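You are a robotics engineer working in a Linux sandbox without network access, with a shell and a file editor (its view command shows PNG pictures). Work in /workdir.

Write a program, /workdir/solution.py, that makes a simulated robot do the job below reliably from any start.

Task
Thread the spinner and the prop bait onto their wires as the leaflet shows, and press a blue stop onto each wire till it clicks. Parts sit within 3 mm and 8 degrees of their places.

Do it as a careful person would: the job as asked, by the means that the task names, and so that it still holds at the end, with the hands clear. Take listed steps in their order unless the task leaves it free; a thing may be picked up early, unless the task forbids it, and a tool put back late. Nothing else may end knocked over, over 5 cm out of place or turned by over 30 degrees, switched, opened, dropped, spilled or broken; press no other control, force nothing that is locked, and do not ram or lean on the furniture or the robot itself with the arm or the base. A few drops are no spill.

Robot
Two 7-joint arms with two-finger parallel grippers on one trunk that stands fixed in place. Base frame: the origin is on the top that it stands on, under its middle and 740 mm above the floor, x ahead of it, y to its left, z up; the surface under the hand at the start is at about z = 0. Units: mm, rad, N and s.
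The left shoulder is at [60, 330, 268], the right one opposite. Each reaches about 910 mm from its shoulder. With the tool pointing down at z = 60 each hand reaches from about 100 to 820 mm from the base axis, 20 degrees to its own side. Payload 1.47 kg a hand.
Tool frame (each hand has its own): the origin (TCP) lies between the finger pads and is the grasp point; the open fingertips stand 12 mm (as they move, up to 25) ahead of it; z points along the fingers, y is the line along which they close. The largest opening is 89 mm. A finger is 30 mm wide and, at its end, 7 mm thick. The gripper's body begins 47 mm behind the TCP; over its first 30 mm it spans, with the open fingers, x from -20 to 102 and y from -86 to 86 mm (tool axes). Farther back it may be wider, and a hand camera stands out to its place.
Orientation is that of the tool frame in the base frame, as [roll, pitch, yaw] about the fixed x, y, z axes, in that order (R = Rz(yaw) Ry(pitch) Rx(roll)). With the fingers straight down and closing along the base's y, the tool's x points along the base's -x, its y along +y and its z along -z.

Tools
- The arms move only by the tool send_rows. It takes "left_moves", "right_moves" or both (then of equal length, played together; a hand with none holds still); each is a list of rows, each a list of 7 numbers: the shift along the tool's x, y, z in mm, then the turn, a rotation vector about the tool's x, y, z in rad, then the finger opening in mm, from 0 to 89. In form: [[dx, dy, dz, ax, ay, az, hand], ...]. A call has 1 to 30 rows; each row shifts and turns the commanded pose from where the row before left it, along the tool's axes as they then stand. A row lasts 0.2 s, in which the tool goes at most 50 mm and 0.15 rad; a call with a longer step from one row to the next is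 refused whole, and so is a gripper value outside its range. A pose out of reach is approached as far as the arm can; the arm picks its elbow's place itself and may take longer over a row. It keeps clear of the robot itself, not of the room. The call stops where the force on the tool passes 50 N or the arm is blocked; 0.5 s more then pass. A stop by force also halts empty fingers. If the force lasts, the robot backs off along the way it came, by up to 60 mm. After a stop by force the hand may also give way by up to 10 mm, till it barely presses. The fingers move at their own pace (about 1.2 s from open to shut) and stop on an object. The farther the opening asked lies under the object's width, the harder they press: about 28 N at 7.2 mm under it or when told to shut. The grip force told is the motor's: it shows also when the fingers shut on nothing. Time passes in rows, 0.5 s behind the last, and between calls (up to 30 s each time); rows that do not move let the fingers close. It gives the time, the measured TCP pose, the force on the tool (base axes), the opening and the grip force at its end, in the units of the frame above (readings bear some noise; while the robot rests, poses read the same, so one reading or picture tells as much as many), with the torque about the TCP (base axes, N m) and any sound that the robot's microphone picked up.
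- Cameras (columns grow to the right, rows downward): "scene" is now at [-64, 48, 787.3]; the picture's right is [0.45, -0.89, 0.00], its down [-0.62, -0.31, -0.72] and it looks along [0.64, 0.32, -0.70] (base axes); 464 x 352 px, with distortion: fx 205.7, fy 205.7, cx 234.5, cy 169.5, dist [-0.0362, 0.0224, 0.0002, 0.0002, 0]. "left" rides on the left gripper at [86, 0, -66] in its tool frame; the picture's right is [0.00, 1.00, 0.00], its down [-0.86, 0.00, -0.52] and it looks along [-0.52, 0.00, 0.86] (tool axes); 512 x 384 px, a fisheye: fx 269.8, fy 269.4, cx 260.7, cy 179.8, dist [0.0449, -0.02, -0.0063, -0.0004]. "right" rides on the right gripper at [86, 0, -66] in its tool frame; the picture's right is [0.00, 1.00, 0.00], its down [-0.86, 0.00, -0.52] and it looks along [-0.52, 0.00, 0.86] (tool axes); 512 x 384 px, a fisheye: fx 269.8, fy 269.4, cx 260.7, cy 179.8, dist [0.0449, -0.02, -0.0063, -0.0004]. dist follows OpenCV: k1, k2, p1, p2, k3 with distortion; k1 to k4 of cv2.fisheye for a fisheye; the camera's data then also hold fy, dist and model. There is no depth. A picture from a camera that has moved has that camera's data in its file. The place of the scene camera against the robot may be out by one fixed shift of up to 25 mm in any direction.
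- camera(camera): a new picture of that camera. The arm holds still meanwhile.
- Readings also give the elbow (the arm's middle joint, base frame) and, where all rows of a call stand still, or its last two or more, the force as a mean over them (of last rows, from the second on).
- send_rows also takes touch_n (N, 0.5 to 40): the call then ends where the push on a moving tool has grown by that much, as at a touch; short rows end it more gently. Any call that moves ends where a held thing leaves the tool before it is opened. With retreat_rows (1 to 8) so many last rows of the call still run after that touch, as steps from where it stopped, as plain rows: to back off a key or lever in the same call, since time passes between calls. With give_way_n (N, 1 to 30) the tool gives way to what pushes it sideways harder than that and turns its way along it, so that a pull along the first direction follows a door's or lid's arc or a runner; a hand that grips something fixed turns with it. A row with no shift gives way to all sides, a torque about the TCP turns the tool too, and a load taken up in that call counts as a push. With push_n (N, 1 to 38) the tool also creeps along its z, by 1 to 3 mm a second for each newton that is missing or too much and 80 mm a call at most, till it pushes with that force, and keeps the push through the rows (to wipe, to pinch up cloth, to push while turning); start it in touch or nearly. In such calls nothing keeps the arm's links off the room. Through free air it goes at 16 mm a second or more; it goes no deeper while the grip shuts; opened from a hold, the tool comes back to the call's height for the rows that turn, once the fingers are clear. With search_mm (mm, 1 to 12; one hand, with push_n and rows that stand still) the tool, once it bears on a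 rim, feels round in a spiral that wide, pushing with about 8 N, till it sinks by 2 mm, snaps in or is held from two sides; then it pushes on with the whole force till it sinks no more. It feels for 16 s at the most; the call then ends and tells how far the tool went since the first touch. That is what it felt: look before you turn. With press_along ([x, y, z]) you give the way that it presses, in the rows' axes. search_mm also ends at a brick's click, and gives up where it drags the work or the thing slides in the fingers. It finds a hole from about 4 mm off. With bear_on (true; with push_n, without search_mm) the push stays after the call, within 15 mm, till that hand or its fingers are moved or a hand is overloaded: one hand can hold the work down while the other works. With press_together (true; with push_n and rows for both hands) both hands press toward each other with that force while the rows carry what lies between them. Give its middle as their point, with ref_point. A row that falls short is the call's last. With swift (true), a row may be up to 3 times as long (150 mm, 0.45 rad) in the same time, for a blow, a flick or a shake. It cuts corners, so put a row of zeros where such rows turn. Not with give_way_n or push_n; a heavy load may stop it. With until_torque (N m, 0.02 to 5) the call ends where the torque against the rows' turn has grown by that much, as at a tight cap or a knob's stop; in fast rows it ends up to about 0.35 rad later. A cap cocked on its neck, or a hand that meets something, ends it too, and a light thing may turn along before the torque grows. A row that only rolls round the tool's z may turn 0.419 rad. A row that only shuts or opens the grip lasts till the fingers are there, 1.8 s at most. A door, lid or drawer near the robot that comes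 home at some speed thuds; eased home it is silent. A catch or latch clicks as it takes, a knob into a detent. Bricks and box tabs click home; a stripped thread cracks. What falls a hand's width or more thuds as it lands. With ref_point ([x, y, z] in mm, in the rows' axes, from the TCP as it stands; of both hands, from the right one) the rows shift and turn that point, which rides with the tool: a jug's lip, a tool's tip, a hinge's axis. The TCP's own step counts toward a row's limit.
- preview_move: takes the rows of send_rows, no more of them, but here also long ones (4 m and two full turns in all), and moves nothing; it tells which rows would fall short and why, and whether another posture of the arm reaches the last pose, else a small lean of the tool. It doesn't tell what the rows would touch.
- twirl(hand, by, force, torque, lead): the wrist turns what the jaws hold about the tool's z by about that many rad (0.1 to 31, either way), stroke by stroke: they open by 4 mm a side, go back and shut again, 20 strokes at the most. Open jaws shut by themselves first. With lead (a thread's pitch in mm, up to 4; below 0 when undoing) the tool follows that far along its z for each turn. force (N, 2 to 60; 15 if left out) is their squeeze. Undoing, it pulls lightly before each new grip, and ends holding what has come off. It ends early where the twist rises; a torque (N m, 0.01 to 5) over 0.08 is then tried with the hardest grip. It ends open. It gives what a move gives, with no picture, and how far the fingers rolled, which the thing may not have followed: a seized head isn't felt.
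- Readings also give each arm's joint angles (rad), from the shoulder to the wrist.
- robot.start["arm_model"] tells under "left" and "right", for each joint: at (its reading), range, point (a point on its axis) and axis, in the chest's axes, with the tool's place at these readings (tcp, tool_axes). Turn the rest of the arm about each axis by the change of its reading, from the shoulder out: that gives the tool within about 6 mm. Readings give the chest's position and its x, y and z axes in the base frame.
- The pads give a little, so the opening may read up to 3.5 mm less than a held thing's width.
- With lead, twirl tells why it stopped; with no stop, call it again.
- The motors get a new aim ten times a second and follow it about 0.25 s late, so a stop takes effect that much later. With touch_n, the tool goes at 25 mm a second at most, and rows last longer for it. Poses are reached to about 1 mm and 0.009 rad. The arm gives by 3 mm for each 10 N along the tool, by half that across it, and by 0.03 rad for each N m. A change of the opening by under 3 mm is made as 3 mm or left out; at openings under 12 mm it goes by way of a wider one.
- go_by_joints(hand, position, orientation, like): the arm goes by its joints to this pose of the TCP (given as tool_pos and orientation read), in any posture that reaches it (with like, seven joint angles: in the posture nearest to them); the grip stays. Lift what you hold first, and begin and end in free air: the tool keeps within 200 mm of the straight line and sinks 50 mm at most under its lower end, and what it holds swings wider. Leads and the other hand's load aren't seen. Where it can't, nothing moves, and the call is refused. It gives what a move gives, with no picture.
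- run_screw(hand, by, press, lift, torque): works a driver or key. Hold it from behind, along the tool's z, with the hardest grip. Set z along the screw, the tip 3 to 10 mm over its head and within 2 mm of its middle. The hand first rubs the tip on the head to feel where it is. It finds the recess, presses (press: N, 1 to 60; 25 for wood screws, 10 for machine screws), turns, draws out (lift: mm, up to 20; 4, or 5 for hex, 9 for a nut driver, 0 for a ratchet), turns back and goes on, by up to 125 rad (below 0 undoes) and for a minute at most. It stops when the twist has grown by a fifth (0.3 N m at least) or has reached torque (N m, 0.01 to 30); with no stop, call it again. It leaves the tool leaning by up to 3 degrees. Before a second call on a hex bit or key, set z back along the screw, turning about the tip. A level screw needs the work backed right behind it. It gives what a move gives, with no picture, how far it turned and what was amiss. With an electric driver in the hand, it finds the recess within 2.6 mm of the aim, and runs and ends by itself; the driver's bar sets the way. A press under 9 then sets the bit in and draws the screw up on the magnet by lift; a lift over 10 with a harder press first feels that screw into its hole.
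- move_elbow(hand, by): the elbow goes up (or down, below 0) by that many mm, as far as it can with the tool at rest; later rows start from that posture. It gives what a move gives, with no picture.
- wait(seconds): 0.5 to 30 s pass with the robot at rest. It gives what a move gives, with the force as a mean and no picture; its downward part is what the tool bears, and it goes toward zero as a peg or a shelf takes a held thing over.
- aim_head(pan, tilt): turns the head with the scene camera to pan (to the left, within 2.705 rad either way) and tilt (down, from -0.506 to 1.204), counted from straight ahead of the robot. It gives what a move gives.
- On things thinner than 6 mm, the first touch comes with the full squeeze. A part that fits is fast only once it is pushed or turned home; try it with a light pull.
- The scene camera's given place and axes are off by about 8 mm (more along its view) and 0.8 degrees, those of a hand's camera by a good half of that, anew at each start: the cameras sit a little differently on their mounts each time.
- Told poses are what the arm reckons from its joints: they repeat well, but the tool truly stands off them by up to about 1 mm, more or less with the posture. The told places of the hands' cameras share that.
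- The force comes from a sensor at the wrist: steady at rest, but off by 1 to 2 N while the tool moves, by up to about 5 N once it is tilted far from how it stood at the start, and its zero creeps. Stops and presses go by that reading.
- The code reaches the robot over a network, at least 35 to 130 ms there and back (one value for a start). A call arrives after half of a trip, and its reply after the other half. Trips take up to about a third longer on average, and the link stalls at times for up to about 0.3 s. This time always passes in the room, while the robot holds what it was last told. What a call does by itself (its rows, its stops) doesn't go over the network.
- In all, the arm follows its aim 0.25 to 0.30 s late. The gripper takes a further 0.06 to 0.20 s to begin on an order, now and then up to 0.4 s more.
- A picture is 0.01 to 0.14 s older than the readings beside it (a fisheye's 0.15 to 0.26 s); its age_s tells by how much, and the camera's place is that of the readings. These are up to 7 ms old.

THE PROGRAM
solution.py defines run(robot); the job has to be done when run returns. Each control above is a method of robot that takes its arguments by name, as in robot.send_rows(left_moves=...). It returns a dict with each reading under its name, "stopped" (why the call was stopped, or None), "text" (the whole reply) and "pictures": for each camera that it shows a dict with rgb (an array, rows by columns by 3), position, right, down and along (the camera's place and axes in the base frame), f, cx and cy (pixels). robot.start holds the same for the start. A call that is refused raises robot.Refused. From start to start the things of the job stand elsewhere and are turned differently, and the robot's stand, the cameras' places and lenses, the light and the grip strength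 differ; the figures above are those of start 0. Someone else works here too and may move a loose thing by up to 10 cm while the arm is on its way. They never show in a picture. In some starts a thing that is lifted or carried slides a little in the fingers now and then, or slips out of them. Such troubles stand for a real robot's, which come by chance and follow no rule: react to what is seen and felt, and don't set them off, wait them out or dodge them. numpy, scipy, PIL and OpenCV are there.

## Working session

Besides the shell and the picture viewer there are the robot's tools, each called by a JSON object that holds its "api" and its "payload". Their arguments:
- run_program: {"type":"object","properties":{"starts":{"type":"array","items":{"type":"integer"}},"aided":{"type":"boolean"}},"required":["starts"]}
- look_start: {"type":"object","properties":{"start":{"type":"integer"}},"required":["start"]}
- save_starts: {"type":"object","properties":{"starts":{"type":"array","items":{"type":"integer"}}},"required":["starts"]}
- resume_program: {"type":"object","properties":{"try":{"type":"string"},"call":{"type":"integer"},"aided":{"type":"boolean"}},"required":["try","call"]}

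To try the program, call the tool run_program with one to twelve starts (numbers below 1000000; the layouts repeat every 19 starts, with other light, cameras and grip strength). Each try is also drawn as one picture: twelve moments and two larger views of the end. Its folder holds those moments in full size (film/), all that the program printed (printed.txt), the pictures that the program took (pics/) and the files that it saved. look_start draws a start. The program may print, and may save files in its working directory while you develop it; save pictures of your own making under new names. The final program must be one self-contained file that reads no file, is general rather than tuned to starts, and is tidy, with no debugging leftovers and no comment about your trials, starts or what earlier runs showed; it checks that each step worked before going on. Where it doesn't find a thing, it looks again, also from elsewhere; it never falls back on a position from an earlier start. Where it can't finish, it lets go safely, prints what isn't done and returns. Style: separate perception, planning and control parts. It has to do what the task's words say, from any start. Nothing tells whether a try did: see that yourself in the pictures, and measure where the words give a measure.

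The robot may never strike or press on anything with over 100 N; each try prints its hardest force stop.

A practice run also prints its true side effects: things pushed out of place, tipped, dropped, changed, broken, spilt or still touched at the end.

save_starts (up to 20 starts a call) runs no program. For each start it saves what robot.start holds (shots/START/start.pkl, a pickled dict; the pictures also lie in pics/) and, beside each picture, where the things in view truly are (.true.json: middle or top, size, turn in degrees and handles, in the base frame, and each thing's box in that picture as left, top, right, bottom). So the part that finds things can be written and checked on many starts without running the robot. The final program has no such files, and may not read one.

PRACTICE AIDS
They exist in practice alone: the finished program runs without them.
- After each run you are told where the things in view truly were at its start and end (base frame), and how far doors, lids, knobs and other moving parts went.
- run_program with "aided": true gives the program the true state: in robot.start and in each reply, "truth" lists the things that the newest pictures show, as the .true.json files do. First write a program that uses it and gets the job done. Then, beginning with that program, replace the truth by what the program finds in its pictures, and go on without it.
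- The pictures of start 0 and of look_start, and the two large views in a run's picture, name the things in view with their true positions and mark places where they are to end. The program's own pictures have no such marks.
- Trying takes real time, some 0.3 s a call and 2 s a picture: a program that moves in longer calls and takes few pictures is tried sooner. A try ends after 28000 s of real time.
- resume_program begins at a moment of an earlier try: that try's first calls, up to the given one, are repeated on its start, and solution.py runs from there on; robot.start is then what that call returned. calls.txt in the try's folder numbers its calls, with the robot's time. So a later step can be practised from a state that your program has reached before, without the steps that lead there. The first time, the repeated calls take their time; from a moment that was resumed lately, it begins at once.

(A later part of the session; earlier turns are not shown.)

```bash
cd /workdir && cat src/h_find.py
```

```text
FAINT_BELIEF, LEAST_BELIEF, FIRM_BELIEF = 0.45, 0.68, 0.85
RESTING_HEIGHT = 48.0       # the middle of a loose part lies lower, unless the part hangs on a wire


def trace(image, view, points, directions, reach, ridge=False):
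    """Looks across lines for a rising edge, or for a thin line. Gives the pixels found, the normals, the contrast."""
    pixels = view.project(points)
    tangents = unit(view.project(points + 0.1 * directions) - pixels)
    normals = np.stack([-tangents[:, 1], tangents[:, 0]], 1)
    across = np.arange(-reach - 3.5, reach + 3.6, 0.25)
    lines = pixels[:, None] + across[:, None] * normals[:, None]
    profiles = np.mean([sample(image, lines + along * tangents[:, None]) for along in (-1, 0, 1)], 0)
    if ridge:
        left, middle, right = profiles[:, :-24], profiles[:, 12:-12], profiles[:, 24:]
        response = np.linalg.norm(middle - (left + right) / 2, axis=-1) - 0.5 * np.linalg.norm(left - right, axis=-1)
    else:
        response = 4 * ndimage.gaussian_filter1d(profiles, 2, axis=1, order=1)[:, 12:-12]
    rows, peak = np.arange(len(points)), response.argmax(1)
    inner = np.clip(peak, 1, response.shape[1] - 2)
    a, b, c = (response[rows, inner + k] for k in (-1, 0, 1))
    offset = across[12:-12][inner] + 0.25 * np.clip((a - c) / (2 * (a - 2 * b + c) - 1e-9), -1, 1)
    return pixels + normals * offset[:, None], normals, np.where(peak == inner, b, 0)


@dataclass
class Trace:
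    """Model points, in the holder's frame or the tool's, with where one view shows their lines to be."""
    view: View
    points: np.ndarray
    pixels: np.ndarray
    normals: np.ndarray
    doubt: float
    on_hand: bool = False

    def misfit(self, holder_pose, mount):
        seat = mount.inverse() if self.on_hand else (self.view.tool @ mount).inverse() @ holder_pose
        return ((self.view.lens.project(seat.apply(self.points)) - self.pixels) * self.normals).sum(1) / self.doubt


def trace_fingers(view, reach):
    points, directions = finger_outline(view.opening)
    pixels, normals, contrast = trace(view.grey, view, view.tool.apply(points), directions @ view.tool.R.T, reach)
    good = contrast > 6
    return Trace(view, points[good], pixels[good], normals[good], 0.35, on_hand=True)


def trace_plate(view, holder, reach):
    """The edges of the plate's top, where its grey gives way to the wood that its sides mirror."""
    points, directions = [], []
    for axis, side in itertools.product((0, 1), (1, -1)):
        out = np.eye(3)[axis] * side
        along = np.cross(UP, out)
        spread = np.arange(6 - holder.HALF[1 - axis], holder.HALF[1 - axis] - 5, 6.0)
        points.append(out * holder.HALF[axis] + holder.TOP * UP + np.outer(spread, along))
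        directions.append(np.tile(along, (len(spread), 1)))
    points, directions = np.vstack(points), np.vstack(directions)
    world = holder.pose.apply(points)
    pixels, normals, contrast = trace(view.warmth, view, world, directions @ holder.pose.R.T, reach)
    good = (contrast > 3) & (sample(view.clear, pixels + 4 * normals) * sample(view.clear, pixels - 4 * normals) > 0.9)
    good &= sample(view.member("plain"), pixels - 3 * normals) > 0.6
    return Trace(view, points[good], pixels[good], normals[good], 0.9)


def trace_wire(view, holder, wire, bare_from, reach):
    world = holder.on_wire(wire, np.arange(wire.tip - 2, bare_from + 6, -3.0))
    if len(world):
        steps = np.linalg.norm(view.project(world + UP) - view.project(world), axis=1)
        world = world[view.sees(world) & (steps > 0.22)]
    if not len(world):
        return Trace(view, np.zeros((0, 3)), np.zeros((0, 2)), np.zeros((0, 2)), 1.0)
    pixels, normals, contrast = trace(view.rgb, view, world, np.tile(UP, (len(world), 1)), reach, ridge=True)
    good = (contrast > 9) & (sample(view.clear, pixels + 4 * normals) * sample(view.clear, pixels - 4 * normals) > 0.9)
    return Trace(view, holder.pose.local(world[good]), pixels[good], normals[good], 0.45)


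def adjust(traces, holder, mount, mount_doubt):
    """Fits the holder's place, and the camera's seat within its doubt, to the traces."""
    def poses(x):
        return (holder.pose @ flat_pose(x[:2], x[2] / 100), mount @ Pose(x[3:6], turn(x[6:] / 1000)))

    def residuals(x):
        return np.concatenate([line.misfit(*poses(x)) for line in traces] + [x / np.append([9, 9, 9], mount_doubt)])

    fit = least_squares(residuals, np.zeros(9), loss="cauchy", f_scale=1.5, max_nfev=25)
    holder_pose, mount = poses(fit.x)
    return Holder(holder_pose), mount, int((np.abs(fit.fun[:-9]) < 1.5).sum())


def seat_camera(eye, finger_views):
    """Finds where the camera sits from the fingers that it sees."""
    nowhere = Holder(flat_pose((0, 0), 0))
    start = eye.mount

    def edginess(shift):
        eye.mount = start @ Pose(np.array(shift, float), np.eye(3))
        return sum(np.minimum(trace(view.grey, view, view.tool.apply(finger_outline(view.opening)[0]),
                                    finger_outline(view.opening)[1] @ view.tool.R.T, 2.5)[2], 15).sum()
                   for view in finger_views)

    shift = max(itertools.product(range(-10, 11, 2), range(-10, 11, 2), range(-18, 19, 6)), key=edginess)
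    eye.mount = start @ Pose(np.array(shift, float), np.eye(3))
    for reach in (5, 3, 2):
        _, eye.mount, _ = adjust([trace_fingers(view, reach) for view in finger_views], nowhere, eye.mount,
                                 [8, 8, 12, 9, 9, 9])


def measure_holder(scene, views, finger_views=()):
    """Fits the holder to its edges and wires, and with views of the fingers the camera's seat as well.

    Gives the holder and the number of points that bear it out.
    """
    holder, eye, support = scene.holder, views[0].eye, 0
    mount_doubt = [6, 6, 6, 12, 12, 12] if finger_views else [1e-3] * 6
    for reach in (6, 3, 2):
        traces = [trace_plate(view, holder, reach) for view in views]
        if reach < 6:
            traces += [trace_wire(view, holder, wire, scene.stack_top(wire), reach + 0.5)
                       for view in views for wire in WIRES]
        traces += [trace_fingers(view, 2) for view in finger_views]
        holder, mount, support = adjust(traces, holder, eye.mount, mount_doubt)
        if finger_views:
            eye.mount = mount
    return holder, support


def find_holder(plan, yaws):
    """The plate is a grey oblong in the wood, with two dark clamps. Which end is which is left open."""
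    plain = plan.layer(lambda view: view.member("plain"), Holder.TOP)
    x, y = Holder.HALF
    terms = [(1.0, rim_boxes(x - 8, y - 8, 0, 8)), (0.5, [(-x, x, -y, y)]), (-1.0, rim_boxes(x, y, 2, 10))]
    score, pose = plan.placements([(plain, terms)], yaws)[0]
    return Holder(pose) if score > 0.95 else None


def orient_holder(holder, views):
    """Turns the holder so that the labels lie toward its -y, and the wire that stands higher toward its x."""
    def evidence(pose):
        labels = pose.apply(np.vstack([grid_points(np.arange(x - 20, x + 20), np.arange(-32, -25), [Holder.TOP])
                                       for x in (-50, 50)]))
        stub = Holder(pose).on_wire(PROP_BAIT, np.arange(SPINNER.tip + 3, PROP_BAIT.tip - 1, 2.0))
        ink = [sample(view.ink, view.project(labels)).mean() for view in views if view.sees(labels).mean() > 0.9]
        line = [np.minimum(trace(view.rgb, view, stub, np.tile(UP, (len(stub), 1)), 1.5, True)[2], 20).mean()
                for view in views if view.sees(stub).all()]
        return np.median(ink or [0]) / 0.3, np.median(line or [0]) / 40

    turned = holder.pose @ flat_pose((0, 0), math.pi)
    return Holder(max((holder.pose, turned), key=lambda pose: sum(evidence(pose))))


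def find_boards(plan):
    """Boards are lighter than the bench and cast a shadow on it. Gives the job's own, and another job's."""
    def relief(view):
        fine = np.clip(view.light - cv2.GaussianBlur(view.light, (0, 0), 6), -0.08, 0.08)
        return fine * (1 - cv2.dilate(view.member("plain"), disc(5)))

    def oblongs(half, count):
        terms = [(sign / 2, rim_boxes(*half, *band)[pair]) for sign, band in ((1, (-6, 0)), (-1, (0, 6)))
                 for pair in (slice(0, 2), slice(2, 4))]
        found = plan.placements([(layer, terms)], np.arange(0, math.pi, 0.025), count, (230, 115))
        return [pose for score, pose in found if score > 0.05]

    layer, boards = plan.layer(relief, Board.TOP), []
    for pose in oblongs(Board.HALF, 2):
        choices = [Board(pose @ flat_pose((0, 0), yaw), pins) for yaw in (0, math.pi) for pins in Board.PATTERNS]
        boards.append(max(choices, key=lambda board: pin_evidence(board, plan.views)))
        layer[boards[-1].covers(np.dstack([plan.places, layer]), 10)] = 0
    return boards, next((OtherBoard(pose) for pose in oblongs(OtherBoard.HALF, 1)), None)


def pin_evidence(board, views):
    total = 0.0
    for place in board.pin_places(Board.TOP + 4):
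        dots = [sample(cv2.dilate(view.ink, disc(7)), view.project(place)) for view in views if view.sees(place)]
        total += min(0.3, np.median(dots or [0.1])) - 0.1
    return total


def find_leaflet(plan):
    """The leaflet's front edge parts the wood from paper with print on it."""
    plain = plan.layer(lambda view: view.member("plain"), 0)
    wood = plan.layer(lambda view: ramp(np.linalg.norm(view.chroma - WOOD_CHROMA, axis=2), 0.07, 0.04), 0)
    ink = plan.layer(lambda view: view.ink * view.member("plain"), 0)
    w = Leaflet.HALF_WIDTH
    pattern = [(plain, [(1.0, [(-w, w, 0, 12)])]),
               (wood, [(1.0, [(-w, w, -12, 0)]), (0.3, [(-w - 20, -w, 0, 10), (w, w + 20, 0, 10)])]),
               (np.minimum(cv2.blur(ink, (15, 15)), 0.05), [(12.0, [(-w, w, 30, 110)])])]
    score, pose = plan.placements(pattern, np.arange(0, 2 * math.pi, 0.03))[0]
    return Leaflet(pose) if score > 2.15 else None


def find_cloth(plan):
    """Points over any broad heap of blue cloth."""
    heap = cv2.morphologyEx((plan.layer(lambda view: view.member("blue"), 40) > 0.35).astype(np.uint8),
                            cv2.MORPH_OPEN, disc(40 / plan.cell))
    places = plan.places[::2, ::2][heap[::2, ::2] > 0]
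    return np.vstack([np.column_stack([places, np.full(len(places), z)]) for z in (45, 90)])


def find_scene(views, finger_views):
    """All but the parts; None if the holder is not in the views. Also refines the camera's seat."""
    centre = np.mean([view.camera.p for view in views], 0) + [40, 0, 0]
    fine, coarse = Plan(views, centre, 440, 2.0), Plan(views, centre, 440, 3.0)
    holder = find_holder(fine, np.arange(0, math.pi, 0.04))
    if holder is None:
        return None
    scene = Scene(holder, [], None, find_leaflet(coarse), find_cloth(coarse))
    scene.holder = orient_holder(measure_holder(scene, views)[0], views)
    scene.holder = measure_holder(scene, views, finger_views)[0]
    scene.boards, scene.other_board = find_boards(fine)
    return scene


def find_holder_again(scene, views):
    """The holder where it was or, if it has been moved, near by; None if the views do not show it."""
    if not views:
        return None
    holder, support = measure_holder(scene, views)
    DBG('support', support)
    if support < 45:
        found = find_holder(Plan(views, scene.holder.pose.p, 220, 2.0), scene.holder.yaw + np.arange(-1.5, 1.5, 0.04))
        if found:
            holder, support = measure_holder(replace(scene, holder=found), views)
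    return holder if support >= 45 else None


def sights(kind, views, scene):
    """The views as they tell this kind of part from its ground, each with a mask of where it cannot."""
    holder, threaded, pairs = scene.holder, [part.pose.apply(part.kind.outline) for part in scene.threaded()], []
    for view in views:
        hidden = cv2.dilate(view.outline_mask(threaded), disc(5))
        if kind.colour == "plain":
            top = view.shadow([holder.plate(-2.0)]) * (1 - cv2.dilate(view.outline_mask(holder.fittings), disc(3)))
            faces = [holder.plate(1.5, z) for z in (0, holder.TOP / 2, holder.TOP)]
            grey = np.maximum(view.shadow(faces + (scene.leaflet.faces if scene.leaflet else [])),
                              view.outline_mask(holder.fittings))
            view, hidden = view.against(top), np.maximum(hidden, grey - top)
        pairs.append((view, hidden))
    return pairs


def spots_of(kind, sight, scene):
    """Places where several views agree on a blob of the part's colour and size."""
    views = [view for view, _ in sight]
    maps = [cv2.GaussianBlur(view.member(kind.colour), (0, 0), 1.5) for view in views]
    section = ConvexHull(kind.skin[:, :2]).volume
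    spots = []
    for view, hidden in sight:
        mask = view.member(kind.colour) * view.clear * (1 - hidden)
        if scene.leaflet:
            mask *= 1 - view.shadow(scene.leaflet.faces)
        mask = cv2.morphologyEx((mask > 0.5).astype(np.uint8), cv2.MORPH_OPEN, disc(3))
        _, _, stats, centres = cv2.connectedComponentsWithStats(cv2.morphologyEx(mask, cv2.MORPH_CLOSE, disc(3)))
        for area, pixel in zip(stats[1:, cv2.CC_STAT_AREA], centres[1:]):
            foot = view.on_level(pixel, 0)
            size = area / view.scale(foot) ** 2
            if not 0.15 * section < size < 5 * section or unit(view.camera.p - foot)[2] < 0.5:
                continue
            heights = np.arange(3, RESTING_HEIGHT, 2.0)
            places = np.array([view.on_level(pixel, z) for z in heights])
            seen = np.array([other.sees(places) for other in views])
            shares = np.array([sample(share, other.project(places)) for other, share in zip(views, maps)])
            support = (shares * seen).sum(0) / (seen.sum(0) + 0.3)
            best = np.argmax(support - 0.002 * np.abs(heights - scene.ground(foot) - kind.colour_centre[2]))
            if support[best] > 0.3 and scene.may_hold_parts(places[best]):
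                spots.append((support[best] * min(3, seen[:, best].sum()), places[best]))
    kept = []
    for _, place in sorted(spots, key=lambda spot: -spot[0]):
        if all(norm((place - other)[:2]) > 0.5 * kind.radius + 6 for other in kept):
            kept.append(place)
    return kept + spots_on_wires(kind, sight, scene)


def spots_on_wires(kind, sight, scene):
    """Places over the stacks where the views agree on the part's colour."""
    spots = []
    for wire in WIRES:
        places = scene.holder.on_wire(wire, np.arange(scene.stack_top(wire) + 10, wire.tip + kind.height / 2, 2.0))
        if len(places):
            seen = np.array([sample(view.clear * (1 - hidden), view.project(places)) > 0.9 for view, hidden in sight])
            shares = np.array([sample(view.member(kind.colour), view.project(places)) for view, _ in sight])
            support = ndimage.gaussian_filter1d((shares * seen).sum(0) / (seen.sum(0) + 0.6), kind.height / 8)
            spots += [places[support.argmax()]] * bool(support.max() > 0.4)
    return spots


def white_beads_on_plate(sight, scene):
    """The two roundest spots on the plate. It mirrors the room, so that only its outline tells a white bead from it."""
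    kind, holder, beads = WHITE_BEAD, scene.holder, []
    places = holder.pose.apply(grid_points(*(np.arange(2 - half, half - 1, 1.25) for half in holder.HALF),
                                           [holder.TOP + kind.middle[2]]))
    places = places[cKDTree(holder.points).query(places)[0] > 4]
    merit = roundness(places, 7.7, sight)
    for _ in range(2):
        place, faith = places[merit.argmax()], min(2.4 * merit.max(), 0.98 * FIRM_BELIEF)
        beads.append(Part(kind, Pose(place - kind.middle, np.eye(3)), faith * kind.usual_match, bore_known=False))
        merit[np.linalg.norm(places - place, axis=1) < 14] = 0
    return beads


def patches_of(kind, sight, middle, most):
    """Patches from the views that show this place best."""
    ring = middle + kind.radius * 0.7 * np.array([heading(a) for a in np.arange(0, 6, 0.8)] + [UP * 0])
    shown = [(view.sees(ring).mean(), view, hidden) for view, hidden in sight]
    shown = sorted((entry for entry in shown if entry[0] > 0.5), key=lambda entry: -entry[0] * entry[1].scale(middle))
    patches = [Patch(view, kind, middle, hidden) for _, view, hidden in shown[:most]]
    return [patch for patch in patches if len(patch.pixels) > 20]


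def belief(part, scene):
    """How well a fit bears out that this is the part, and that it rests on the bench or on what the job uses."""
    if scene.caught_on(part):
        return part.match / part.kind.usual_match - 0.1
    if scene.holder.covers(part.middle, -3) and part.middle[2] < Holder.TOP + 1:
        return 0.0
    above = np.percentile(part.skin[:, 2] - scene.ground(part.skin), 1)
    leeway = 12.0 if part.kind is PROPELLER else 4.0
    return float(part.match / part.kind.usual_match - 0.04 * max(0.0, above - leeway, -above - 8))


def fit_part(kind, patches, spot, scene, rounds):
    """The part at a spot by its colour or, as wings may mirror the wood, by its edges."""
    if spot[2] > RESTING_HEIGHT:
        return fit_hanging(kind, patches, spot)
    fit = fit_resting(kind, patches, spot, rounds)
    if kind.winged and belief(fit, scene) < FIRM_BELIEF:
        by_rims = fit_rims(kind, [patch.view for patch in patches], spot, scene.ground(spot))
        if belief(by_rims, scene) > FAINT_BELIEF:
            again = fit_resting(kind, patches, by_rims.pose.apply(kind.colour_centre), rounds)
            fit = again if again.cost < fit.cost else fit
            if len(patches) > 2 and belief(fit, scene) < min(FIRM_BELIEF, belief(by_rims, scene) + 0.1):
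                return replace(by_rims, match=min(by_rims.match, 0.98 * FIRM_BELIEF * kind.usual_match))
    return fit


def find_parts(kinds, views, scene, known=(), least=LEAST_BELIEF):
    """The likeliest parts of these kinds, as many of each as it is listed, apart from those already known."""
    def taken(place, parts):
        return any(cKDTree(part.skin).query(place)[0] < 5 or norm(part.middle - place) < 11 for part in parts)

    fits = []
    for kind in dict.fromkeys(kinds):
        sight = sights(kind, views, scene)
        for place in spots_of(kind, sight, scene):
            patches = [] if taken(place, known) else patches_of(kind, sight, place, 4)
            if patches:
                fits.append(fit_part(kind, patches, place, scene, rounds=3))
        if kind is WHITE_BEAD:
            fits += white_beads_on_plate(sight, scene)
    wanted, parts = list(kinds), []
    for fit in sorted(fits, key=lambda fit: -belief(fit, scene)):
        decoys = [decoy for decoy in scene.decoys if decoy.kind is fit.kind and belief(fit, scene) < FIRM_BELIEF]
        if fit.kind in wanted and belief(fit, scene) > least and not taken(fit.middle, parts + decoys + list(known)):
            wanted.remove(fit.kind)
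            parts.append(settled(fit, scene))
    return parts


def settled(part, scene):
    """A part that stands nearly straight is set straight, and one that is nearly on a top is set on it."""
    R, sign = part.pose.R, np.sign(part.axis[2])
    if not any(part.kind.rest_tilts) and angle_between(part.axis, sign * UP) < (0.14 if part.kind.winged else 0.09):
        R = turn_onto(part.axis, sign * UP) @ R
    part = replace(part, pose=Pose(part.middle - R @ part.kind.middle, R))
    lowest = part.skin[:, 2].min()
    above = lowest - scene.ground(part.middle)
    seats = [boss for board in scene.boards for boss in board.bosses_under(part.middle)]
    if not seats or part.kind is not PROPELLER:
        seats.append(0.0)
    above -= min(seats, key=lambda seat: abs(above - seat))
    DBG('settled', part.kind.name, 'above', round(float(above), 1))
    if not -7 < above < (6.5 if part.kind is SKIRT else 4.5):
        above = min(lowest, 0.0)
    return replace(part, pose=part.pose.shifted(-above * UP))


def bears_out(patch, part):
    """Whether this one view shows the part where it is fitted."""
    both, either = patch.agreement(part.pose)
    return both > 0.6 * part.kind.usual_match * either or (
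        part.kind.winged and rim_strength(part.kind, part.pose.p[None], part.pose.R[None], [patch.view]).mean() > 0.3)


def find_again(part, views, scene):
    """The part from close by, if the newest view still shows it where it was."""
    kind, centre = part.kind, part.pose.apply(part.kind.colour_centre)
    sight = sights(kind, views, scene)
    if kind is WHITE_BEAD and scene.holder.covers(centre):
        for bead in white_beads_on_plate(sight, scene):
            DBG('round', bead.middle, round(belief(bead, scene), 2))
            if norm(bead.middle - centre) < 9 and belief(bead, scene) > LEAST_BELIEF:
                return bead
    for place in [place for place in spots_of(kind, sight, scene) if norm((place - centre)[:2]) < 9] + [centre]:
        patches = patches_of(kind, sight, place, len(views))
        if patches:
            fit = fit_part(kind, patches, place, scene, rounds=6)
            DBG('again', kind.name, fit.middle, fit.axis, round(belief(fit, scene), 2), len(patches))
            newest = [patch for patch in patches if patch.view is sight[-1][0]]
            if belief(fit, scene) > LEAST_BELIEF and all(bears_out(patch, fit) for patch in newest):
                backward = kind is STOP and bore_evidence(fit, views) < 0
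                DBG('bore', round(bore_evidence(fit, views), 2)) if kind is STOP else 0
                return settled(replace(fit, pose=fit.flipped) if backward else fit, scene)
    return None


def bore_evidence(stop, views):
    """Above nil where close views show a stop's bore at its foot and a smooth top; below nil if the other way round."""
    face = grid_points(np.arange(-2.5, 2.6, 0.5), np.arange(-2.5, 2.6, 0.5), [0])
    face = face[np.linalg.norm(face, axis=1) < 2.6]
    slopes, offsets = face + UP, grid_points((-0.8, 0, 0.8), (-0.8, 0, 0.8), [0])[:, None]
    total = 0.0
    for view, (z, end) in itertools.product(views, ((0, -1), (STOP.height, 1))):
        centre = stop.pose.apply(z * UP)
        facing = end * stop.axis @ unit(view.camera.p - centre)
        if facing > 0.45 and view.scale(centre) > 0.95 and view.sees(centre):
            light = np.log(sample(view.rgb[..., 2], view.project(stop.pose.apply(offsets + face + z * UP))) + 20).T
            roughness = (light - slopes @ np.linalg.lstsq(slopes, light, rcond=None)[0]).std(0).min()
            total -= end * facing * min(roughness / 0.043 - 1, 1.0)
    return total


def outlines_of(shapes, pose, view):
    """Pixels along the outlines of these convex pieces, and the normals there."""
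    pixels, normals = [], []
    for shape in shapes:
        hull = cv2.convexHull(view.project(pose.apply(shape)).astype(np.float32))[:, 0]
        for a, b in zip(hull, np.roll(hull, -1, 0)):
            count = max(1, round(norm(b - a)))
            pixels.append(a + np.outer(np.arange(count) + 0.5, b - a) / count)
            normals.append(np.tile(unit(b - a)[::-1] * [1, -1], (count, 1)))
    return np.vstack(pixels), np.vstack(normals)


def contours_of(kind, pose, view):
    """The outlines of a part's pieces, and of the end that faces the camera with its bore."""
    end = 1 if pose.R[:, 2] @ (view.camera.p - pose.apply(kind.middle)) > 0 else -1
    z = kind.height * (end + 1) / 2
    rim = kind.outline[np.abs(kind.outline[:, 2] - z) < 1e-6]
    shapes = list(kind.pieces) + [mark for mark in kind.marks if kind is SKIRT] + [rim]
    if end in kind.mouths or kind is SKIRT:
        shapes += [lathe((z, MOUTH_RADIUS))] * 2
    return outlines_of(shapes, pose, view)


def find_slide(kind, held, pad, views):
    """How far a held part has slid across the line of sight, in the tool frame."""
    across = frame_along(pad - views[0].eye.mount.p)[:, 0]
    slides = np.arange(-11, 11.1, 0.2)
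    score = -0.15 * np.abs(slides) * len(views)
    for view in views:
        pixels, normals = contours_of(kind, view.tool @ held, view)
        shifts = view.project(view.tool.apply(pad + np.outer(slides, across))) - view.project(view.tool.apply(pad))
        score += (edge_strength(view, pixels + shifts[:, None], normals) * np.abs(normals[:, 1])).sum(1)
    score = ndimage.gaussian_filter1d(score, 2.5)
    DBG_SLIDE(kind, slides, score)
    return across * slides[score.argmax()]


def find_yaw(part, views):
    """The turn of a threaded part about its wire, from the edges along its wings or from where its eyes are."""
    kind = part.kind
    poses = [kind.seated_at(part.pose.p, yaw) for yaw in np.arange(0, kind.yaw_period, 0.02)]

    def edginess(pose):
        total = 0.0
        for view, wing in itertools.product(views, kind.pieces[1:]):
            rim = wing[:24]
            points = pose.apply(rim)
            along = unit(view.project(np.roll(points, -1, 0)) - view.project(np.roll(points, 1, 0)))
            strength = edge_strength(view, view.project(points), along[:, ::-1] * [1, -1])
            total += strength[np.hypot(rim[:, 0], rim[:, 1]) > 10].sum()
        return total

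    if kind.winged:
        return Part(kind, max(poses, key=edginess)).yaw
    patches = [Patch(view, kind, part.middle) for view in views]
    guess = min(poses[::4], key=lambda pose: rough_misfit(patches, pose))
    return refine(kind, patches, guess, (1.5, 1.5, 1.5), (0, 0, 0.3)).yaw


def shows(part, views):
    """Whether the part's colour fills its outline. A grey part needs edges too, as grey things may lie behind it."""
    kind, filling, edges = part.kind, [], []
    for view in views:
        patch = Patch(view, kind, part.middle)
        filling.extend(patch.colour[patch.render(part.pose, patch.blur)[0] > 0.9])
        strength = edge_strength(view, *outlines_of(kind.pieces[1:] or kind.pieces, part.pose, view))
        edges.extend(strength[strength != 0])
    DBG('shows', len(edges), len(filling) and round(float(np.mean(filling)), 2), len(edges) and round(float(np.percentile(edges, 30)), 2))
    return (len(filling) > 30 and len(edges) > 25 and np.mean(filling) > 0.5
            and (kind.colour != "plain" or np.percentile(edges, 30) > 0.25))


def find_on_wire(kind, wire, scene, views):
    """The wire's next part, if the views show it on its seat."""
    part = scene.seated(kind, wire, scene.holder.yaw)
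    views = [view for view in views if view.sees(part.middle)]
    if views and kind.yaw_period:
        part = scene.seated(kind, wire, find_yaw(part, views))
    DBG('on wire', kind.name, round(math.degrees(part.yaw)))
    return part if shows(part, views) else None
```

```bash
cd /workdir && cat src/m_planner.py
```

```text
TRAVEL_HEIGHT = 270.0
BORE_LEAN = math.radians(46)        # at this lean the camera looks straight down the bore of a held part
FLOOR_GAP = 1.7                     # between the fingers and what the part rests on
PAD_POINT = np.array([-10.0, 0.0, 20.0])        # about where a held part is, in the tool frame
TURNING_SLACK = 16.0                # by which the jaws open wider than a threaded part that is to be turned
# Beyond these angles the joints near their ends or wind the arm up; leaning back further, the elbow meets the trunk.
EASY_ANGLES = np.array([(-1.7, -0.8, -1.4, 0.0, -2.3, -1.0, -2.7), (1.7, 1.5, 1.4, 2.7, 2.3, 2.0, 2.7)])
SHOULDER_LIMIT = -1.08
FOLDED_ELBOW = 2.85                 # from here on the wrist comes near the robot's body
GREATEST_PACE = 4.5                 # where a joint has to go faster, the arm leaves the foreseen way
LEAST_DEXTERITY = 0.08              # below this lie the arm's dead spots, which a move by the joints cannot cross
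CARRYING_LEVELS = (36, 52, 75, 105, 140)        # for the lowest point of a hand and what it carries
# The azimuths, leans and rolls of the hand, in degrees, that are tried on a stray part: at first, and in a tight spot.
SHIFTING_GRIDS = ((range(0, 360, 15), range(-24, 61, 12), (0,)), (range(0, 360, 6), range(-36, 67, 6), (0, -12, 12)))
RELEASE_AXES = ([tool_axes(0, lean) for lean in np.radians(range(-48, 79, 6))]
                + [turn([roll, 0, 0]) @ tool_axes(0, lean)
                   for lean in np.radians(range(-48, 61, 12)) for roll in np.radians((-30, 30, -55, 55))])


def raised(pose, z=TRAVEL_HEIGHT):
    return Pose(np.array([pose.p[0], pose.p[1], max(z, pose.p[2])]), pose.R)


def facing(tool):
    """The level direction toward the camera's side of the hand."""
    return unit(np.cross(UP, tool.R[:, 1]) * [1, 1, 0])


def lean_of(tool):
    return math.atan2(tool.R[2, 0], -tool.R[2, 2])


def holding(held, foot, yaw):
    """The tool pose that holds a part upright with its foot there."""
    return Pose(foot, turn(UP * yaw)) @ held.inverse()


def spun(pose, centre, angle):
    """The pose turned about the plumb line through the centre."""
    R = turn(UP * angle)
    return Pose(centre + R @ (pose.p - centre), R @ pose.R)


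def lowest_finger(tool, opening):
    return tool.apply(box_corners(finger_boxes(opening)).reshape(-1, 3))[:, 2].min()


def cheapest(candidates, appraise, tries=30):
    """The best plan from (least cost, candidate) pairs, and its cost. appraise gives (further cost, plan or None)."""
    best, best_cost = None, math.inf
    for cost, candidate in sorted(candidates, key=lambda pair: pair[0]):
        if cost >= best_cost - 0.4 or tries <= 0:
            break
        result = appraise(candidate)
        if result and result[1] is not None and cost + result[0] < best_cost:
            best, best_cost = result[1], cost + result[0]
        if result and best is not None:
            tries -= 1 if result[1] is None else 6
    return best, best_cost


@dataclass(frozen=True)
class Grasp:
    kind: Kind
    tool: Pose
    held: Pose              # the part in the tool frame
    pad: np.ndarray         # where the pads touch it, in the tool frame
    width: float
    opening: float
    threads: bool = True    # else it only serves to set the part down somewhere better
    hover: Pose = None
    aside: Pose = None      # a second place to look from
    posture: np.ndarray = None

    @property
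    def likely_openings(self):
        """Between which openings the shut fingers have got the part as planned."""
        return (self.width - 4 if self.threads else 4.0), self.width + 3

    def at_level(self, tool, level):
        """The pose moved up or down till the lowest point of the hand and the part is at this level."""
        points = np.vstack([self.held.apply(self.kind.outline), *box_corners(finger_boxes(self.width)),
                            *box_corners(PALM_BOXES)])
        return tool.shifted((level - tool.apply(points)[:, 2].min()) * UP)

    def slid(self, by):
        return replace(self, held=self.held.shifted(by), pad=self.pad + by)

    def releases(self):
        """Costs, tool axes and tool heights for letting the part go on the bench, best so that it comes to stand."""
        kind, axes = self.kind, np.array([self.tool.R] + RELEASE_AXES)
        ups = axes[:, 2].T
        part, fingers, palm = (-(points.reshape(-1, 3) @ ups).min(0) for points in (
            self.held.apply(kind.outline), box_corners(finger_boxes(self.opening)), box_corners(PALM_BOXES)))
        heights = np.max([part, fingers + 1, palm + 12], 0)
        cosines = self.held.R[:, 2] @ ups
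        tilts = np.arccos(np.clip(np.abs(cosines) if kind.either_way_up else cosines, -1, 1))
        if kind.winged:
            costs = 8 * np.maximum(0, tilts - 0.45)
        else:
            costs = 2 * np.minimum(tilts, 0.7 + np.abs(tilts - math.pi / 2)) + 4 * np.maximum(0, tilts - math.pi / 2)
        costs += 10 * kind.soft * np.minimum(tilts, 0.6)
        return costs + (heights - part) / 6 + 1.5 * np.abs(ups[1]), axes, heights


@dataclass(frozen=True)
class Stroke:
    """Tool poses to go through, after any from which to look, starting from a posture at travelling height."""
    poses: tuple
    posture: np.ndarray
    lookouts: tuple = ()


@dataclass(frozen=True)
class Threading:
    yaw: float              # of the part
    lowest: float           # how far down the hand can carry the part's foot
    stroke: Stroke


@dataclass
class Setbacks:
    """What has not worked so far, so that the next plan is another one."""
    grasps: list = field(default_factory=list)
    postures: list = field(default_factory=list)
    dead_ends: int = 0      # how often the hand found no way to a part

    def count(self, tool):
        return sum(other.gap(tool)[0] < 45 and other.gap(tool)[1] < 0.4 for other in self.grasps)

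    def near(self, part):
        return sum(norm(tool.p - part.middle) < 45 for tool in self.grasps)

    def shuns(self, q):
        return (np.abs(q[:, None] - np.reshape(self.postures, (-1, 7))).max(2) < 0.2).any(1)


class Planner:
    """Chooses poses and postures that the arm reaches and that keep it clear of what is on the bench."""

    def __init__(self, kinematics, scene, joints, setbacks, but=None):
        self.kinematics, self.scene, self.joints, self.setbacks = kinematics, scene, joints, setbacks
        self.space = Space(kinematics, scene, but)
        self.tool = kinematics.pose(joints)

    # ---- the arm ----

    def radial(self, place):
        return azimuth_of(place - self.kinematics.shoulder)

    def off_radial(self, tool):
        return abs(wrap(azimuth_of(facing(tool)) - self.radial(tool.p)))

    def follow(self, q, start, poses, least_room=12.0):
        """For each posture, the cost of going on from its pose through these; infinite where the arm cannot."""
        kinematics, cost, live = self.kinematics, np.zeros(len(q)), np.arange(len(q))
        for before, pose in zip((start, *poses), poses):
            if not len(q):
                break
            previous, (q, pace) = q, kinematics.track(q, before, pose)
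            room = self.space.arm_room(q)
            strain = (15 * np.maximum(0, 0.2 - kinematics.dexterity(q)) + np.maximum(0, 35 - room) / 8
                      + np.maximum(0, 520 - kinematics.chain(q)[0][:, 3, 2]) / 150
                      + 1.5 * np.abs(q - np.clip(q, *EASY_ANGLES)).sum(1) + 8 * np.maximum(0, q[:, 3] - FOLDED_ELBOW)
                      + np.maximum(0, pace - 2.5) + 0.3 * np.abs(q - previous).sum(1))
            good = (pace < GREATEST_PACE) & (room > least_room) & (q[:, 1] > SHOULDER_LIMIT)
            cost[live] += np.where(good, strain / math.sqrt(len(poses)), np.inf)
            live, q = live[good], q[good]
        return cost

    def posture(self, poses):
        """(cost, posture or None): the best one over the first pose from which the arm can go through them all."""
        kinematics, high = self.kinematics, raised(poses[0])
        if not all(kinematics.may_reach(pose) for pose in poses):
            return 0.0, None
        q, good = kinematics.solve(high.p, high.R, np.vstack([self.joints, kinematics.seeds(high.p)]), 40, 0.2)
        q = q[good & ~self.setbacks.shuns(q)]
        q = q[np.unique(np.round(q / 0.25), axis=0, return_index=True)[1]]
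        if not len(q):
            return 0.0, None
        on_the_way = kinematics.dexterity(np.linspace(self.joints, q, 12).reshape(-1, 7)).reshape(12, -1).min(0)
        cost = (0.15 * np.abs(q - self.joints).sum(1) + 0.8 * (on_the_way < LEAST_DEXTERITY)
                + self.follow(q, high, (high, high.toward(poses[0], 0.6), *poses)))
        return (float(cost.min()), q[cost.argmin()]) if np.isfinite(cost).any() else (0.0, None)

    def stroke(self, poses, lookouts=()):
        cost, posture = self.posture(tuple(lookouts) + tuple(poses))
        return cost, None if posture is None else Stroke(tuple(poses), posture, tuple(lookouts))

    def route(self, posture, stride):
        """Postures to go by up to this one, or None. They keep the hand high and leave out the arm's dead spots."""
        kinematics, chance = self.kinematics, np.random.default_rng(len(self.setbacks.postures))
        distance = norm(kinematics.pose(posture).p - self.tool.p)
        count = int(max(np.abs(posture - self.joints).max() / 0.7, distance / stride)) + 1
        least = min(LEAST_DEXTERITY, 0.8 * kinematics.dexterity([self.joints, posture]).min())
        for size, lift, straight in itertools.product(np.linspace(0, 1.5, 16), (0, 50, 110, 180), (True, False)):
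            shares = np.linspace(0, 1, count + 1 + (lift > 0) + 2 * (size > 0))[:, None]
            elbow, wrist, *bends = min(1.0, 3 * size) * chance.normal(0, (0.6, 0.9, 0.2 * size, 0.4 * size))
            swerve = np.sin(math.pi * shares) * [elbow, bends[0], -elbow, 0, wrist, bends[1], -wrist]
            even = self.joints + shares * (posture - self.joints) + swerve
            _, _, p, R = kinematics.chain(even)
            places = np.linspace(p[0], p[-1], len(p)) if straight else p
            places[:, 2] = np.maximum(places[:, 2], TRAVEL_HEIGHT + lift)
            q = np.vstack([self.joints, kinematics.solve(places, R, even, 25, 0.15)[0][1:-1], posture])
            fine = np.vstack([np.linspace(a, b, 13)[1:] for a, b in zip(q, q[1:])])
            tools = [Pose(*pose) for pose in zip(*kinematics.chain(fine)[2:])]
            if (np.abs(np.diff(q, axis=0)).max() < 1.5 and not self.setbacks.shuns(q[1:-1]).any()
                    and kinematics.dexterity(fine).min() > least and self.space.arm_room(fine).min() > 12
                    and fine[:, 1].min() > min(SHOULDER_LIMIT, self.joints[1]) - 0.05
                    and all(tool.p[2] > TRAVEL_HEIGHT - 22 and self.space.hand_room(tool, 40) > 10 for tool in tools)):
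                return q[1:]
        return None

    def can_go(self, poses):
        """Whether the arm gets through these poses along straight lines from where it is, without much strain."""
        return self.follow(self.joints[None], self.tool, tuple(in_steps((self.tool, *poses), 60, 0.3)))[0] < 9

    def can_carry(self, grasp, poses, room):
        """Whether the hand and its part have this much room all along the way."""
        return all(self.space.load_room((tool @ grasp.held).apply(grasp.kind.outline)) > room
                   and self.space.hand_room(tool, grasp.width) > room for tool in (poses[0], *in_steps(poses, 12, 0.1)))

    def low_way(self, grasp, goals, onward):
        """Start, end and goal of a straight way that leads under or over one of the goals, or None.

        The way is no higher than need be, so that the part cannot fall far.
        """
        ways = ((raised(self.tool, grasp.at_level(self.tool, level).p[2]), grasp.at_level(goal, level), goal)
                for level, goal in itertools.product(CARRYING_LEVELS, goals))
        free = (way for way in ways if self.can_carry(grasp, (raised(way[1], way[2].p[2]), way[1], way[0]), 10))
        return next((way for way in itertools.islice(free, 4) if self.can_go(way + onward)), None)

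    def way_room(self, a, b, opening):
        count = int(norm(b.p - a.p) / 14) + 2
        return min(self.space.hand_room(a.toward(b, share), opening) for share in np.linspace(0, 1, count))

    # ---- picking ----

    @staticmethod
    def pad_points(R, height, width, opening):
        """Places on the pads for the part that keep the fingers off the floor, each with its margin to the edge."""
        slope_x, slope_y, slope_z = R[2]
        spare = height - FLOOR_GAP - abs(slope_y) * (opening / 2 + 7)
        even = min(7.5, spare / (abs(slope_x) - slope_z))
        for x, most in ((even - 15, 7.5), (-4.0, 7.5), (15 - even, 7.5), (-10.0, 5.0), (-11.9, 3.1), (11.9, 3.1)):
            depth = min(most, (spare - PAD_HALF_WIDTH * abs(slope_x) - x * slope_x) / -slope_z)
            margin = min(depth, PAD_HALF_WIDTH - abs(x))
            if margin > 2.7:
                yield margin, np.array([x, 0.0, tip_reach(width) - depth])

    def _grasps(self, part, pose, point, R, width, cost):
        """(cost, grasp) for the ways to take the part at this point with these tool axes."""
        if R[2, 2] > -0.4 or not self.kinematics.may_reach(Pose(point - 20 * R[:, 2], R), 12.0):
            return
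        rough = Pose(point, R)
        nearby = norm((self.tool.p - point)[:2]) < 35 and self.tool.p[2] < TRAVEL_HEIGHT - 30
        cost += 1.5 * (ramp(self.tool.gap(rough)[1], 0.1, 0.35) if nearby else 1.0) + 2.5 * self.setbacks.count(rough)
        cost += 1.2 * self.off_radial(rough) * math.hypot(R[0, 2], R[1, 2]) + 2 * abs(R[2, 1])
        height = point[2] - part.skin[:, 2].min()
        for slack, slack_cost in ((14, 0.0), (7, 0.7)):
            for margin, pad in self.pad_points(R, height, width, width + slack):
                tool = Pose(point - R @ pad, R)
                yield (cost + slack_cost + 0.25 * (7.5 - margin) + 0.02 * (pad[0] + PAD_HALF_WIDTH),
                       Grasp(part.kind, tool, tool.inverse() @ pose, pad, width, width + slack))

    def _fits(self, grasp):
        """Whether the fingers find room, and meet the part nowhere but between their pads."""
        return (self.space.hand_room(grasp.tool, grasp.opening) > 0.9
                and box_distance(grasp.held.apply(grasp.kind.skin), finger_boxes(grasp.width + 2)).min() > -0.5)

    def _ways_in(self, grasp):
        """(room, hover) for the ways to bring the open fingers round the part: straight down, or along themselves."""
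        tool, opening = grasp.tool, grasp.opening
        part = Part(grasp.kind, tool @ grasp.held)
        wire = self.scene.caught_on(part)
        rise = max(35.0, part.skin[:, 2].max() + 16 - lowest_finger(tool, opening),
                   wire.tip + 12 - part.skin[:, 2].min() if wire else 0.0)
        for way in [UP] + [tool.R[:, 2] / tool.R[2, 2]] * (not grasp.threads and not wire):
            hover = tool.shifted(rise * way)
< truncated lines 282-326 >
...didates += self._grasps(part, pose, pose.apply(height * UP), pose.R @ tool_axes(spin, lean),
                                           kind.grip_width, 4 * abs(lean - BORE_LEAN) + 0.6 * rank)

        def appraise(grasp):
            result = self._approach(grasp, out_of_reach)
            if result is None or result[1] is None:
                return result
            key = np.round(np.append(grasp.held.R if kind.yaw_period else grasp.held.R[:, 2], grasp.pad / 40), 1)
            if key.tobytes() not in threadings:
                threadings[key.tobytes()] = self.threading(grasp, wire)
            threading, cost = threadings[key.tobytes()]
            return result[0] + cost, result[1] if threading else None

        return cheapest(candidates, appraise, 40 if kind.yaw_period else 24)[0]

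    @staticmethod
    def _pinch(part, point, R):
        """Where jaws with these axes meet the part round this point: the middle, the width, and how skew they grip."""
        local = (part.skin - point) @ R
        local = local[(np.abs(local[:, 0]) < PAD_HALF_WIDTH) & (local[:, 2] < 6)]
        low, high = local[:, 1].min(), local[:, 1].max()
        a, b = local[local[:, 1] < low + 0.6].mean(0), local[local[:, 1] > high - 0.6].mean(0)
        middle = (a + b) / 2
        return point + R[:, 1] * (low + high) / 2, high - low, (norm((b - a)[::2]) + norm(middle[::2])) / (high - low)

    def _shiftings(self, part, axes):
        """(cost, grasp) for the ways to pinch the part anywhere along its bore with any of these tool axes."""
        kind = part.kind
        heights = kind.grip_heights + (kind.height / 2,) + (kind.height / 4,) * (kind.height > 20)
        for R, height in itertools.product(axes, dict.fromkeys(heights)):
            middle, width, skew = self._pinch(part, part.pose.apply(height * UP), R)
            if skew < 1.0 and width < 65:
                for cost, grasp in self._grasps(part, part.pose, middle, R, width, 4 * skew):
                    yield (cost + 0.5 * abs(lean_of(grasp.tool) - 0.3) + grasp.releases()[0].min(),
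                           replace(grasp, threads=False))

    def shifting(self, part):
        """Any grasp that lifts the part, so that it can be set down somewhere better; or None."""
        lying = abs(part.axis[2]) < 0.6
        first = part.yaw if part.kind.winged else azimuth_of(part.axis) if lying else self.radial(part.middle)
        for azimuths, leans, rolls in SHIFTING_GRIDS:
            axes = [tool_axes(first + azimuth, lean) @ turn([roll, 0, 0])
                    for azimuth, lean, roll in itertools.product(*map(np.radians, (azimuths, leans, rolls)))]
            axes = [R for R in axes if self.space.palm_room(Pose(part.middle - 20 * R[:, 2], R), 20) > -10]
            out_of_reach = []
            grasp = cheapest(self._shiftings(part, axes), lambda grasp: self._approach(grasp, out_of_reach), 18)[0]
            if grasp:
                return grasp
        return None

    def free_places(self):
        """(cost, place) for open places on the bench that the arm reaches with ease."""
        shoulder = self.kinematics.shoulder * [1, 1, 0]
        places = np.array([shoulder + distance * heading(azimuth) for distance in range(380, 661, 20)
                           for azimuth in np.arange(-0.8, 0.8, 0.04)])
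        places = places[self.scene.well_on_bench(places)]
        room = np.minimum(cKDTree(self.space.coarse[:, :2]).query(places[:, :2])[0], 70)
        costs = (70 - room) / 8 + np.abs(np.linalg.norm(places - shoulder, axis=1) - 500) / 100
        chosen = []
        for i in np.argsort(costs):
            if len(chosen) < 8 and room[i] > 30 and all(norm(places[i] - other) > 40 for _, other in chosen):
                chosen.append((costs[i], places[i]))
        return chosen

    def setting_down(self, grasp):
        """A stroke that sets the held part down in the open, or None."""
        releases, candidates = sorted(zip(*grasp.releases()), key=lambda release: release[0])[:5], []
        for (place_cost, place), (cost, R, height), angle in itertools.product(
                self.free_places(), releases, np.arange(12) * math.pi / 6):
            tool, outward = Pose(height * UP, turn(UP * angle) @ R), heading(self.radial(place))
            part = Part(grasp.kind, tool @ grasp.held)
            cost += place_cost + 1.5 * (norm(tool.R[:2, 2]) - tool.R[:, 2] @ outward) - facing(tool) @ outward * 0.3
            cost += norm((place - self.tool.p)[:2]) / 400 + 0.2 * tool.gap(self.tool)[1]
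            if not part.upright:
                cost += 2 - 2 * max(pose.R[:, 2] @ outward for pose in part.both_ways)
            candidates.append((cost, tool.shifted(place - part.middle * [1, 1, 0])))

        def appraise(tool):
            if self.way_room(tool, raised(tool), grasp.opening) > 4:
                return self.stroke((tool.shifted(20 * UP), tool))
            return None

        return cheapest(candidates, appraise, 12)[0]

    # ---- threading ----

    def views_beside(self, tool, opening):
        """(grey, side, pose) for poses beside this one that see the holder; grey if no wood lies behind a held part."""
        holder, leaflet, options = self.scene.holder, self.scene.leaflet, []
        lean = min(lean_of(tool), BORE_LEAN + 0.06)
        R = tool_axes(azimuth_of(facing(tool)), lean)
        base = Pose(tool.apply(PAD_POINT) - R @ PAD_POINT + 15 * (lean_of(tool) - lean) * UP, R)
        for back, side in itertools.product((70, 45, 100, 10), (50, -50, 75, -75, 110, -110)):
            pose = base.shifted(side * R[:, 1] - (back + 120 * (lean - BORE_LEAN)) * facing(tool))
            eye, pad = pose.apply(CAMERA_MOUNT.p), pose.apply(PAD_POINT)
            behind = eye + (pad - eye) * (eye[2] - holder.TOP) / max(eye[2] - pad[2], 30)
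            grey = holder.covers(behind, 24) or (leaflet and leaflet.pose.local(behind)[1] > -24)
            options.append((bool(grey), side, pose))
        for option in sorted(options, key=lambda option: (option[0], abs(option[1]) > 100)):
            if min(self.way_room(option[2], tool, opening), self.way_room(option[2], raised(option[2]), opening)) > 6:
                yield option

    def lookouts(self, tool, opening):
        """Two poses, to the left and to the right of this one, to see the holder from; or none."""
        options = self.views_beside(tool, opening)
        _, side, last = next(options, (None, 0, None))
        return next(((pose, last) for _, other, pose in options if side * other < 0), ())

    def low_approach(self, grasp, stroke):
        """A low way to beside the stroke, as its start, two poses to look from and one to rise to; or None."""
        if self.tool.p[2] > stroke.poses[0].p[2] - 30:
            return None
        options = sorted(self.views_beside(stroke.poses[0], grasp.opening),
                         key=lambda option: 150 * option[0] + abs(option[1]) + norm(option[2].p - self.tool.p))
        way = self.low_way(grasp, [pose for _, _, pose in options[:10]], stroke.poses)
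        return way and (way[0], way[1].toward(way[0], 55 / max(55, way[0].gap(way[1])[0])), way[1], way[2])

    def over_wires(self, grasp, wire, yaw):
        """The tool pose that holds the part over its wire, clear of both tips."""
        hang = -min(grasp.kind.outline[:, 2].min(), lowest_finger(grasp.held.inverse(), grasp.width), 0.0)
        return holding(grasp.held, self.scene.holder.on_wire(wire, PROP_BAIT.tip + hang + 16), yaw)

    def threading(self, grasp, wire):
        """(plan or None, cost) for bringing a held part down its wire."""
        kind, held, holder = grasp.kind, grasp.held, self.scene.holder
        seat, candidates = self.scene.seat(kind, wire), []
        for yaw in holder.yaw + np.arange(24) * math.pi / 12:
            askew = abs(wrap(yaw - holder.yaw, kind.yaw_period)) if kind.yaw_period else 0.0
            over = self.over_wires(grasp, wire, yaw)
            cost = 1.8 * (askew > 0.1) + 0.3 * askew + 0.7 * self.off_radial(over) + 0.3 * over.gap(grasp.tool)[1]
            candidates.append((cost, (yaw, over)))

        def appraise(candidate):
            (yaw, over), lowest = candidate, math.inf
            if not self.kinematics.may_reach(over):
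                return None
            for z in np.linspace(wire.tip + 10, seat, int((wire.tip + 10 - seat) / 4) + 2):
                tool = holding(held, holder.on_wire(wire, z), yaw)
                if self.space.palm_room(tool, grasp.opening) < 4 or min(
                        self.space.finger_room(tool, width) for width in (grasp.width, grasp.opening)) < 0.4:
                    break
                lowest = z
            lookouts = self.lookouts(over, grasp.opening) if lowest < max(seat, wire.tip - 14) + 1 else ()
            if not lookouts:
                return None
            for z in dict.fromkeys((lowest, max(lowest, wire.tip - 30))):
                cost, stroke = self.stroke((over, holding(held, holder.on_wire(wire, z), yaw)), lookouts)
                if stroke:
                    return cost + (z - seat) / (25 if kind.yaw_period else 50), Threading(yaw, z, stroke)
            return 0.0, None

        return cheapest(candidates, appraise, 20)

    def _round_wire(self, arc, opening):
        """A stroke that comes down to an arc of poses round a wire, from which the hand can rise again; or None."""
        if not (all(self.space.palm_room(tool, opening) > 5 for tool in arc)
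                and all(self.way_room(tool, raised(tool), opening) > 2.5 for tool in (arc[0], arc[-1]))):
            return None
        over = arc[0].shifted((PROP_BAIT.tip + 22 - lowest_finger(arc[0], opening)) * UP)
        lookouts = self.lookouts(over, opening)
        return self.stroke([over] + arc, lookouts) if lookouts else None

    def turning(self, part, by):
        """A stroke that takes a threaded part between the jaws and turns it by that much or a part of it; or None."""
        kind, candidates = part.kind, []
        point, opening = part.pose.apply(kind.grip_heights[0] * UP), kind.grip_width + TURNING_SLACK
        other_way = by - math.copysign(kind.yaw_period, by)
        for spin, lean, x, (angle, cost) in itertools.product(
                np.arange(0, 6.2, math.pi if kind.winged else math.pi / 6), np.radians((0, 15, 30, 46, 58)),
                (-10.5, 0, 10.5), ((by, 0), (other_way, abs(other_way) - abs(by)), (by / 2, 3), (by / 4, 6))):
            R, pad = part.pose.R @ tool_axes(spin, lean), np.array([x, 0, tip_reach(kind.grip_width) - 4])
            tool = Pose(point - R @ pad, R)
            grasp = Grasp(kind, tool, tool.inverse() @ part.pose, pad, kind.grip_width, opening)
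            candidates.append((cost + self.off_radial(spun(tool, point, angle / 2)) * math.sin(lean), (grasp, angle)))

        def appraise(candidate):
            grasp, angle = candidate
            arc = [spun(grasp.tool, point, a) for a in np.linspace(0, angle, int(abs(angle) / 0.25) + 2)]
            free = self._fits(grasp) and all(self.space.hand_room(tool, grasp.width) > 0.3 for tool in arc)
            return self._round_wire(arc, opening) if free else None

        return cheapest(candidates, appraise, 14)[0]

    @staticmethod
    def _behind_wing(part, point, R, pad, sense, gap):
        """The shut fingertips, backed round the wire from a wing's point till they clear it by the gap; or None."""
        places = [spun(Pose(point, R), part.pose.p, -sense * lag).p - R @ pad for lag in np.arange(0, 1.4, 0.02)]
        distances = box_distance((part.skin - np.array(places)[:, None]) @ R, finger_boxes(0)[[0, 1, 4, 5]])
        first = np.argmax(distances.min(1) > gap)
        on_wing = norm((part.skin[distances[first].argmin()] - part.pose.p)[:2]) > 2 * HUB_RADIUS
        return Pose(places[first], R) if first and on_wing else None

    def nudging(self, part, by):
        """A stroke in which the shut fingertips push a threaded part round by a wing, by that much; or None."""
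        turns = [(0.0, 3.5)] + [(angle, 0.0) for angle in np.linspace(0, by, int(abs(by) / 0.3) + 2)] + [(by, 2.0)]

        def appraise(candidate):
            (point, R, pad), arc = candidate, []
            for angle, gap in turns:
                turned = Part(part.kind, spun(part.pose, part.pose.p, angle))
                arc.append(self._behind_wing(turned, turned.pose.apply(point), R, pad, np.sign(by), gap))
                if arc[-1] is None or self.space.hand_room(arc[-1], 0) < 1.5:
                    return None
            way_down = [arc[0].shifted(z * UP) for z in (6, 12, 20)]
            clear = min(box_distance(tool.local(part.skin), finger_boxes(0)).min() for tool in way_down)
            return self._round_wire(arc, 0) if clear > 2.5 else None

        candidates = []
        for point, swing, lean, x in itertools.product(
                part.kind.wing_points, np.arange(-8, 9) * math.pi / 12, np.radians((0, 30, 52, 62)), (-10, 0, 10)):
            R, pad = tool_axes(self.radial(part.middle) + swing, lean), np.array([x, 0, tip_reach(0) - 6])
            candidates.append((0.5 * lean + abs(swing) * (0.2 + math.sin(lean)), (point, R, pad)))
        return cheapest(candidates, appraise, 14)[0]

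    def pressing(self, wire):
        """A stroke that brings the shut fingertips straight down on the wire's stop, or None."""
        top = self.scene.holder.on_wire(wire, PROP_BAIT.tip + STOP.height + 8 + tip_reach(0))

        def appraise(azimuth):
            over = Pose(top, tool_axes(azimuth, 0.0))
            lookouts = self.lookouts(over, 0)
            return self.stroke((over, over.shifted(-35 * UP)), lookouts) if lookouts else None

        return cheapest([(0.4 * abs(a), self.radial(top) + a) for a in np.arange(-3, 3.1, 0.5)], appraise)[0]

    # ---- looking ----

    def viewing(self, place, azimuth, slant, distance):
        """A stroke to where the camera sees the place from this far, about along the azimuth and so far off plumb."""
        def appraise(pose):
            if lowest_finger(pose, 0) < 22 or self.way_room(pose, raised(pose), 0) < 12:
                return None
            return self.stroke((pose,))

        candidates = []
        for (swing, steeper, cost), turn_by, lean in itertools.product(
                ((0, 0, 0), (0.4, 0, 2), (-0.4, 0, 2), (0, 0.3, 3)), np.arange(-6, 6) * math.pi / 6,
                np.radians((-15, 0, 15, 31, 46, 60))):
            R = tool_axes(azimuth + swing + turn_by, lean)
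            toward_camera = math.cos(slant - steeper) * UP - math.sin(slant - steeper) * heading(azimuth + swing)
            pose = Pose(place + distance * toward_camera - R @ CAMERA_MOUNT.p, R)
            x, y, z = unit((pose @ CAMERA_MOUNT).local(place))
            if z > 0.73 and -0.45 < y < (0.02 if abs(x) < 0.3 else 0.3):
                candidates.append((cost + 4 * (1 - z) + self.off_radial(pose) * math.sin(abs(lean)), pose))
        return cheapest(candidates, appraise, 12)[0]
```

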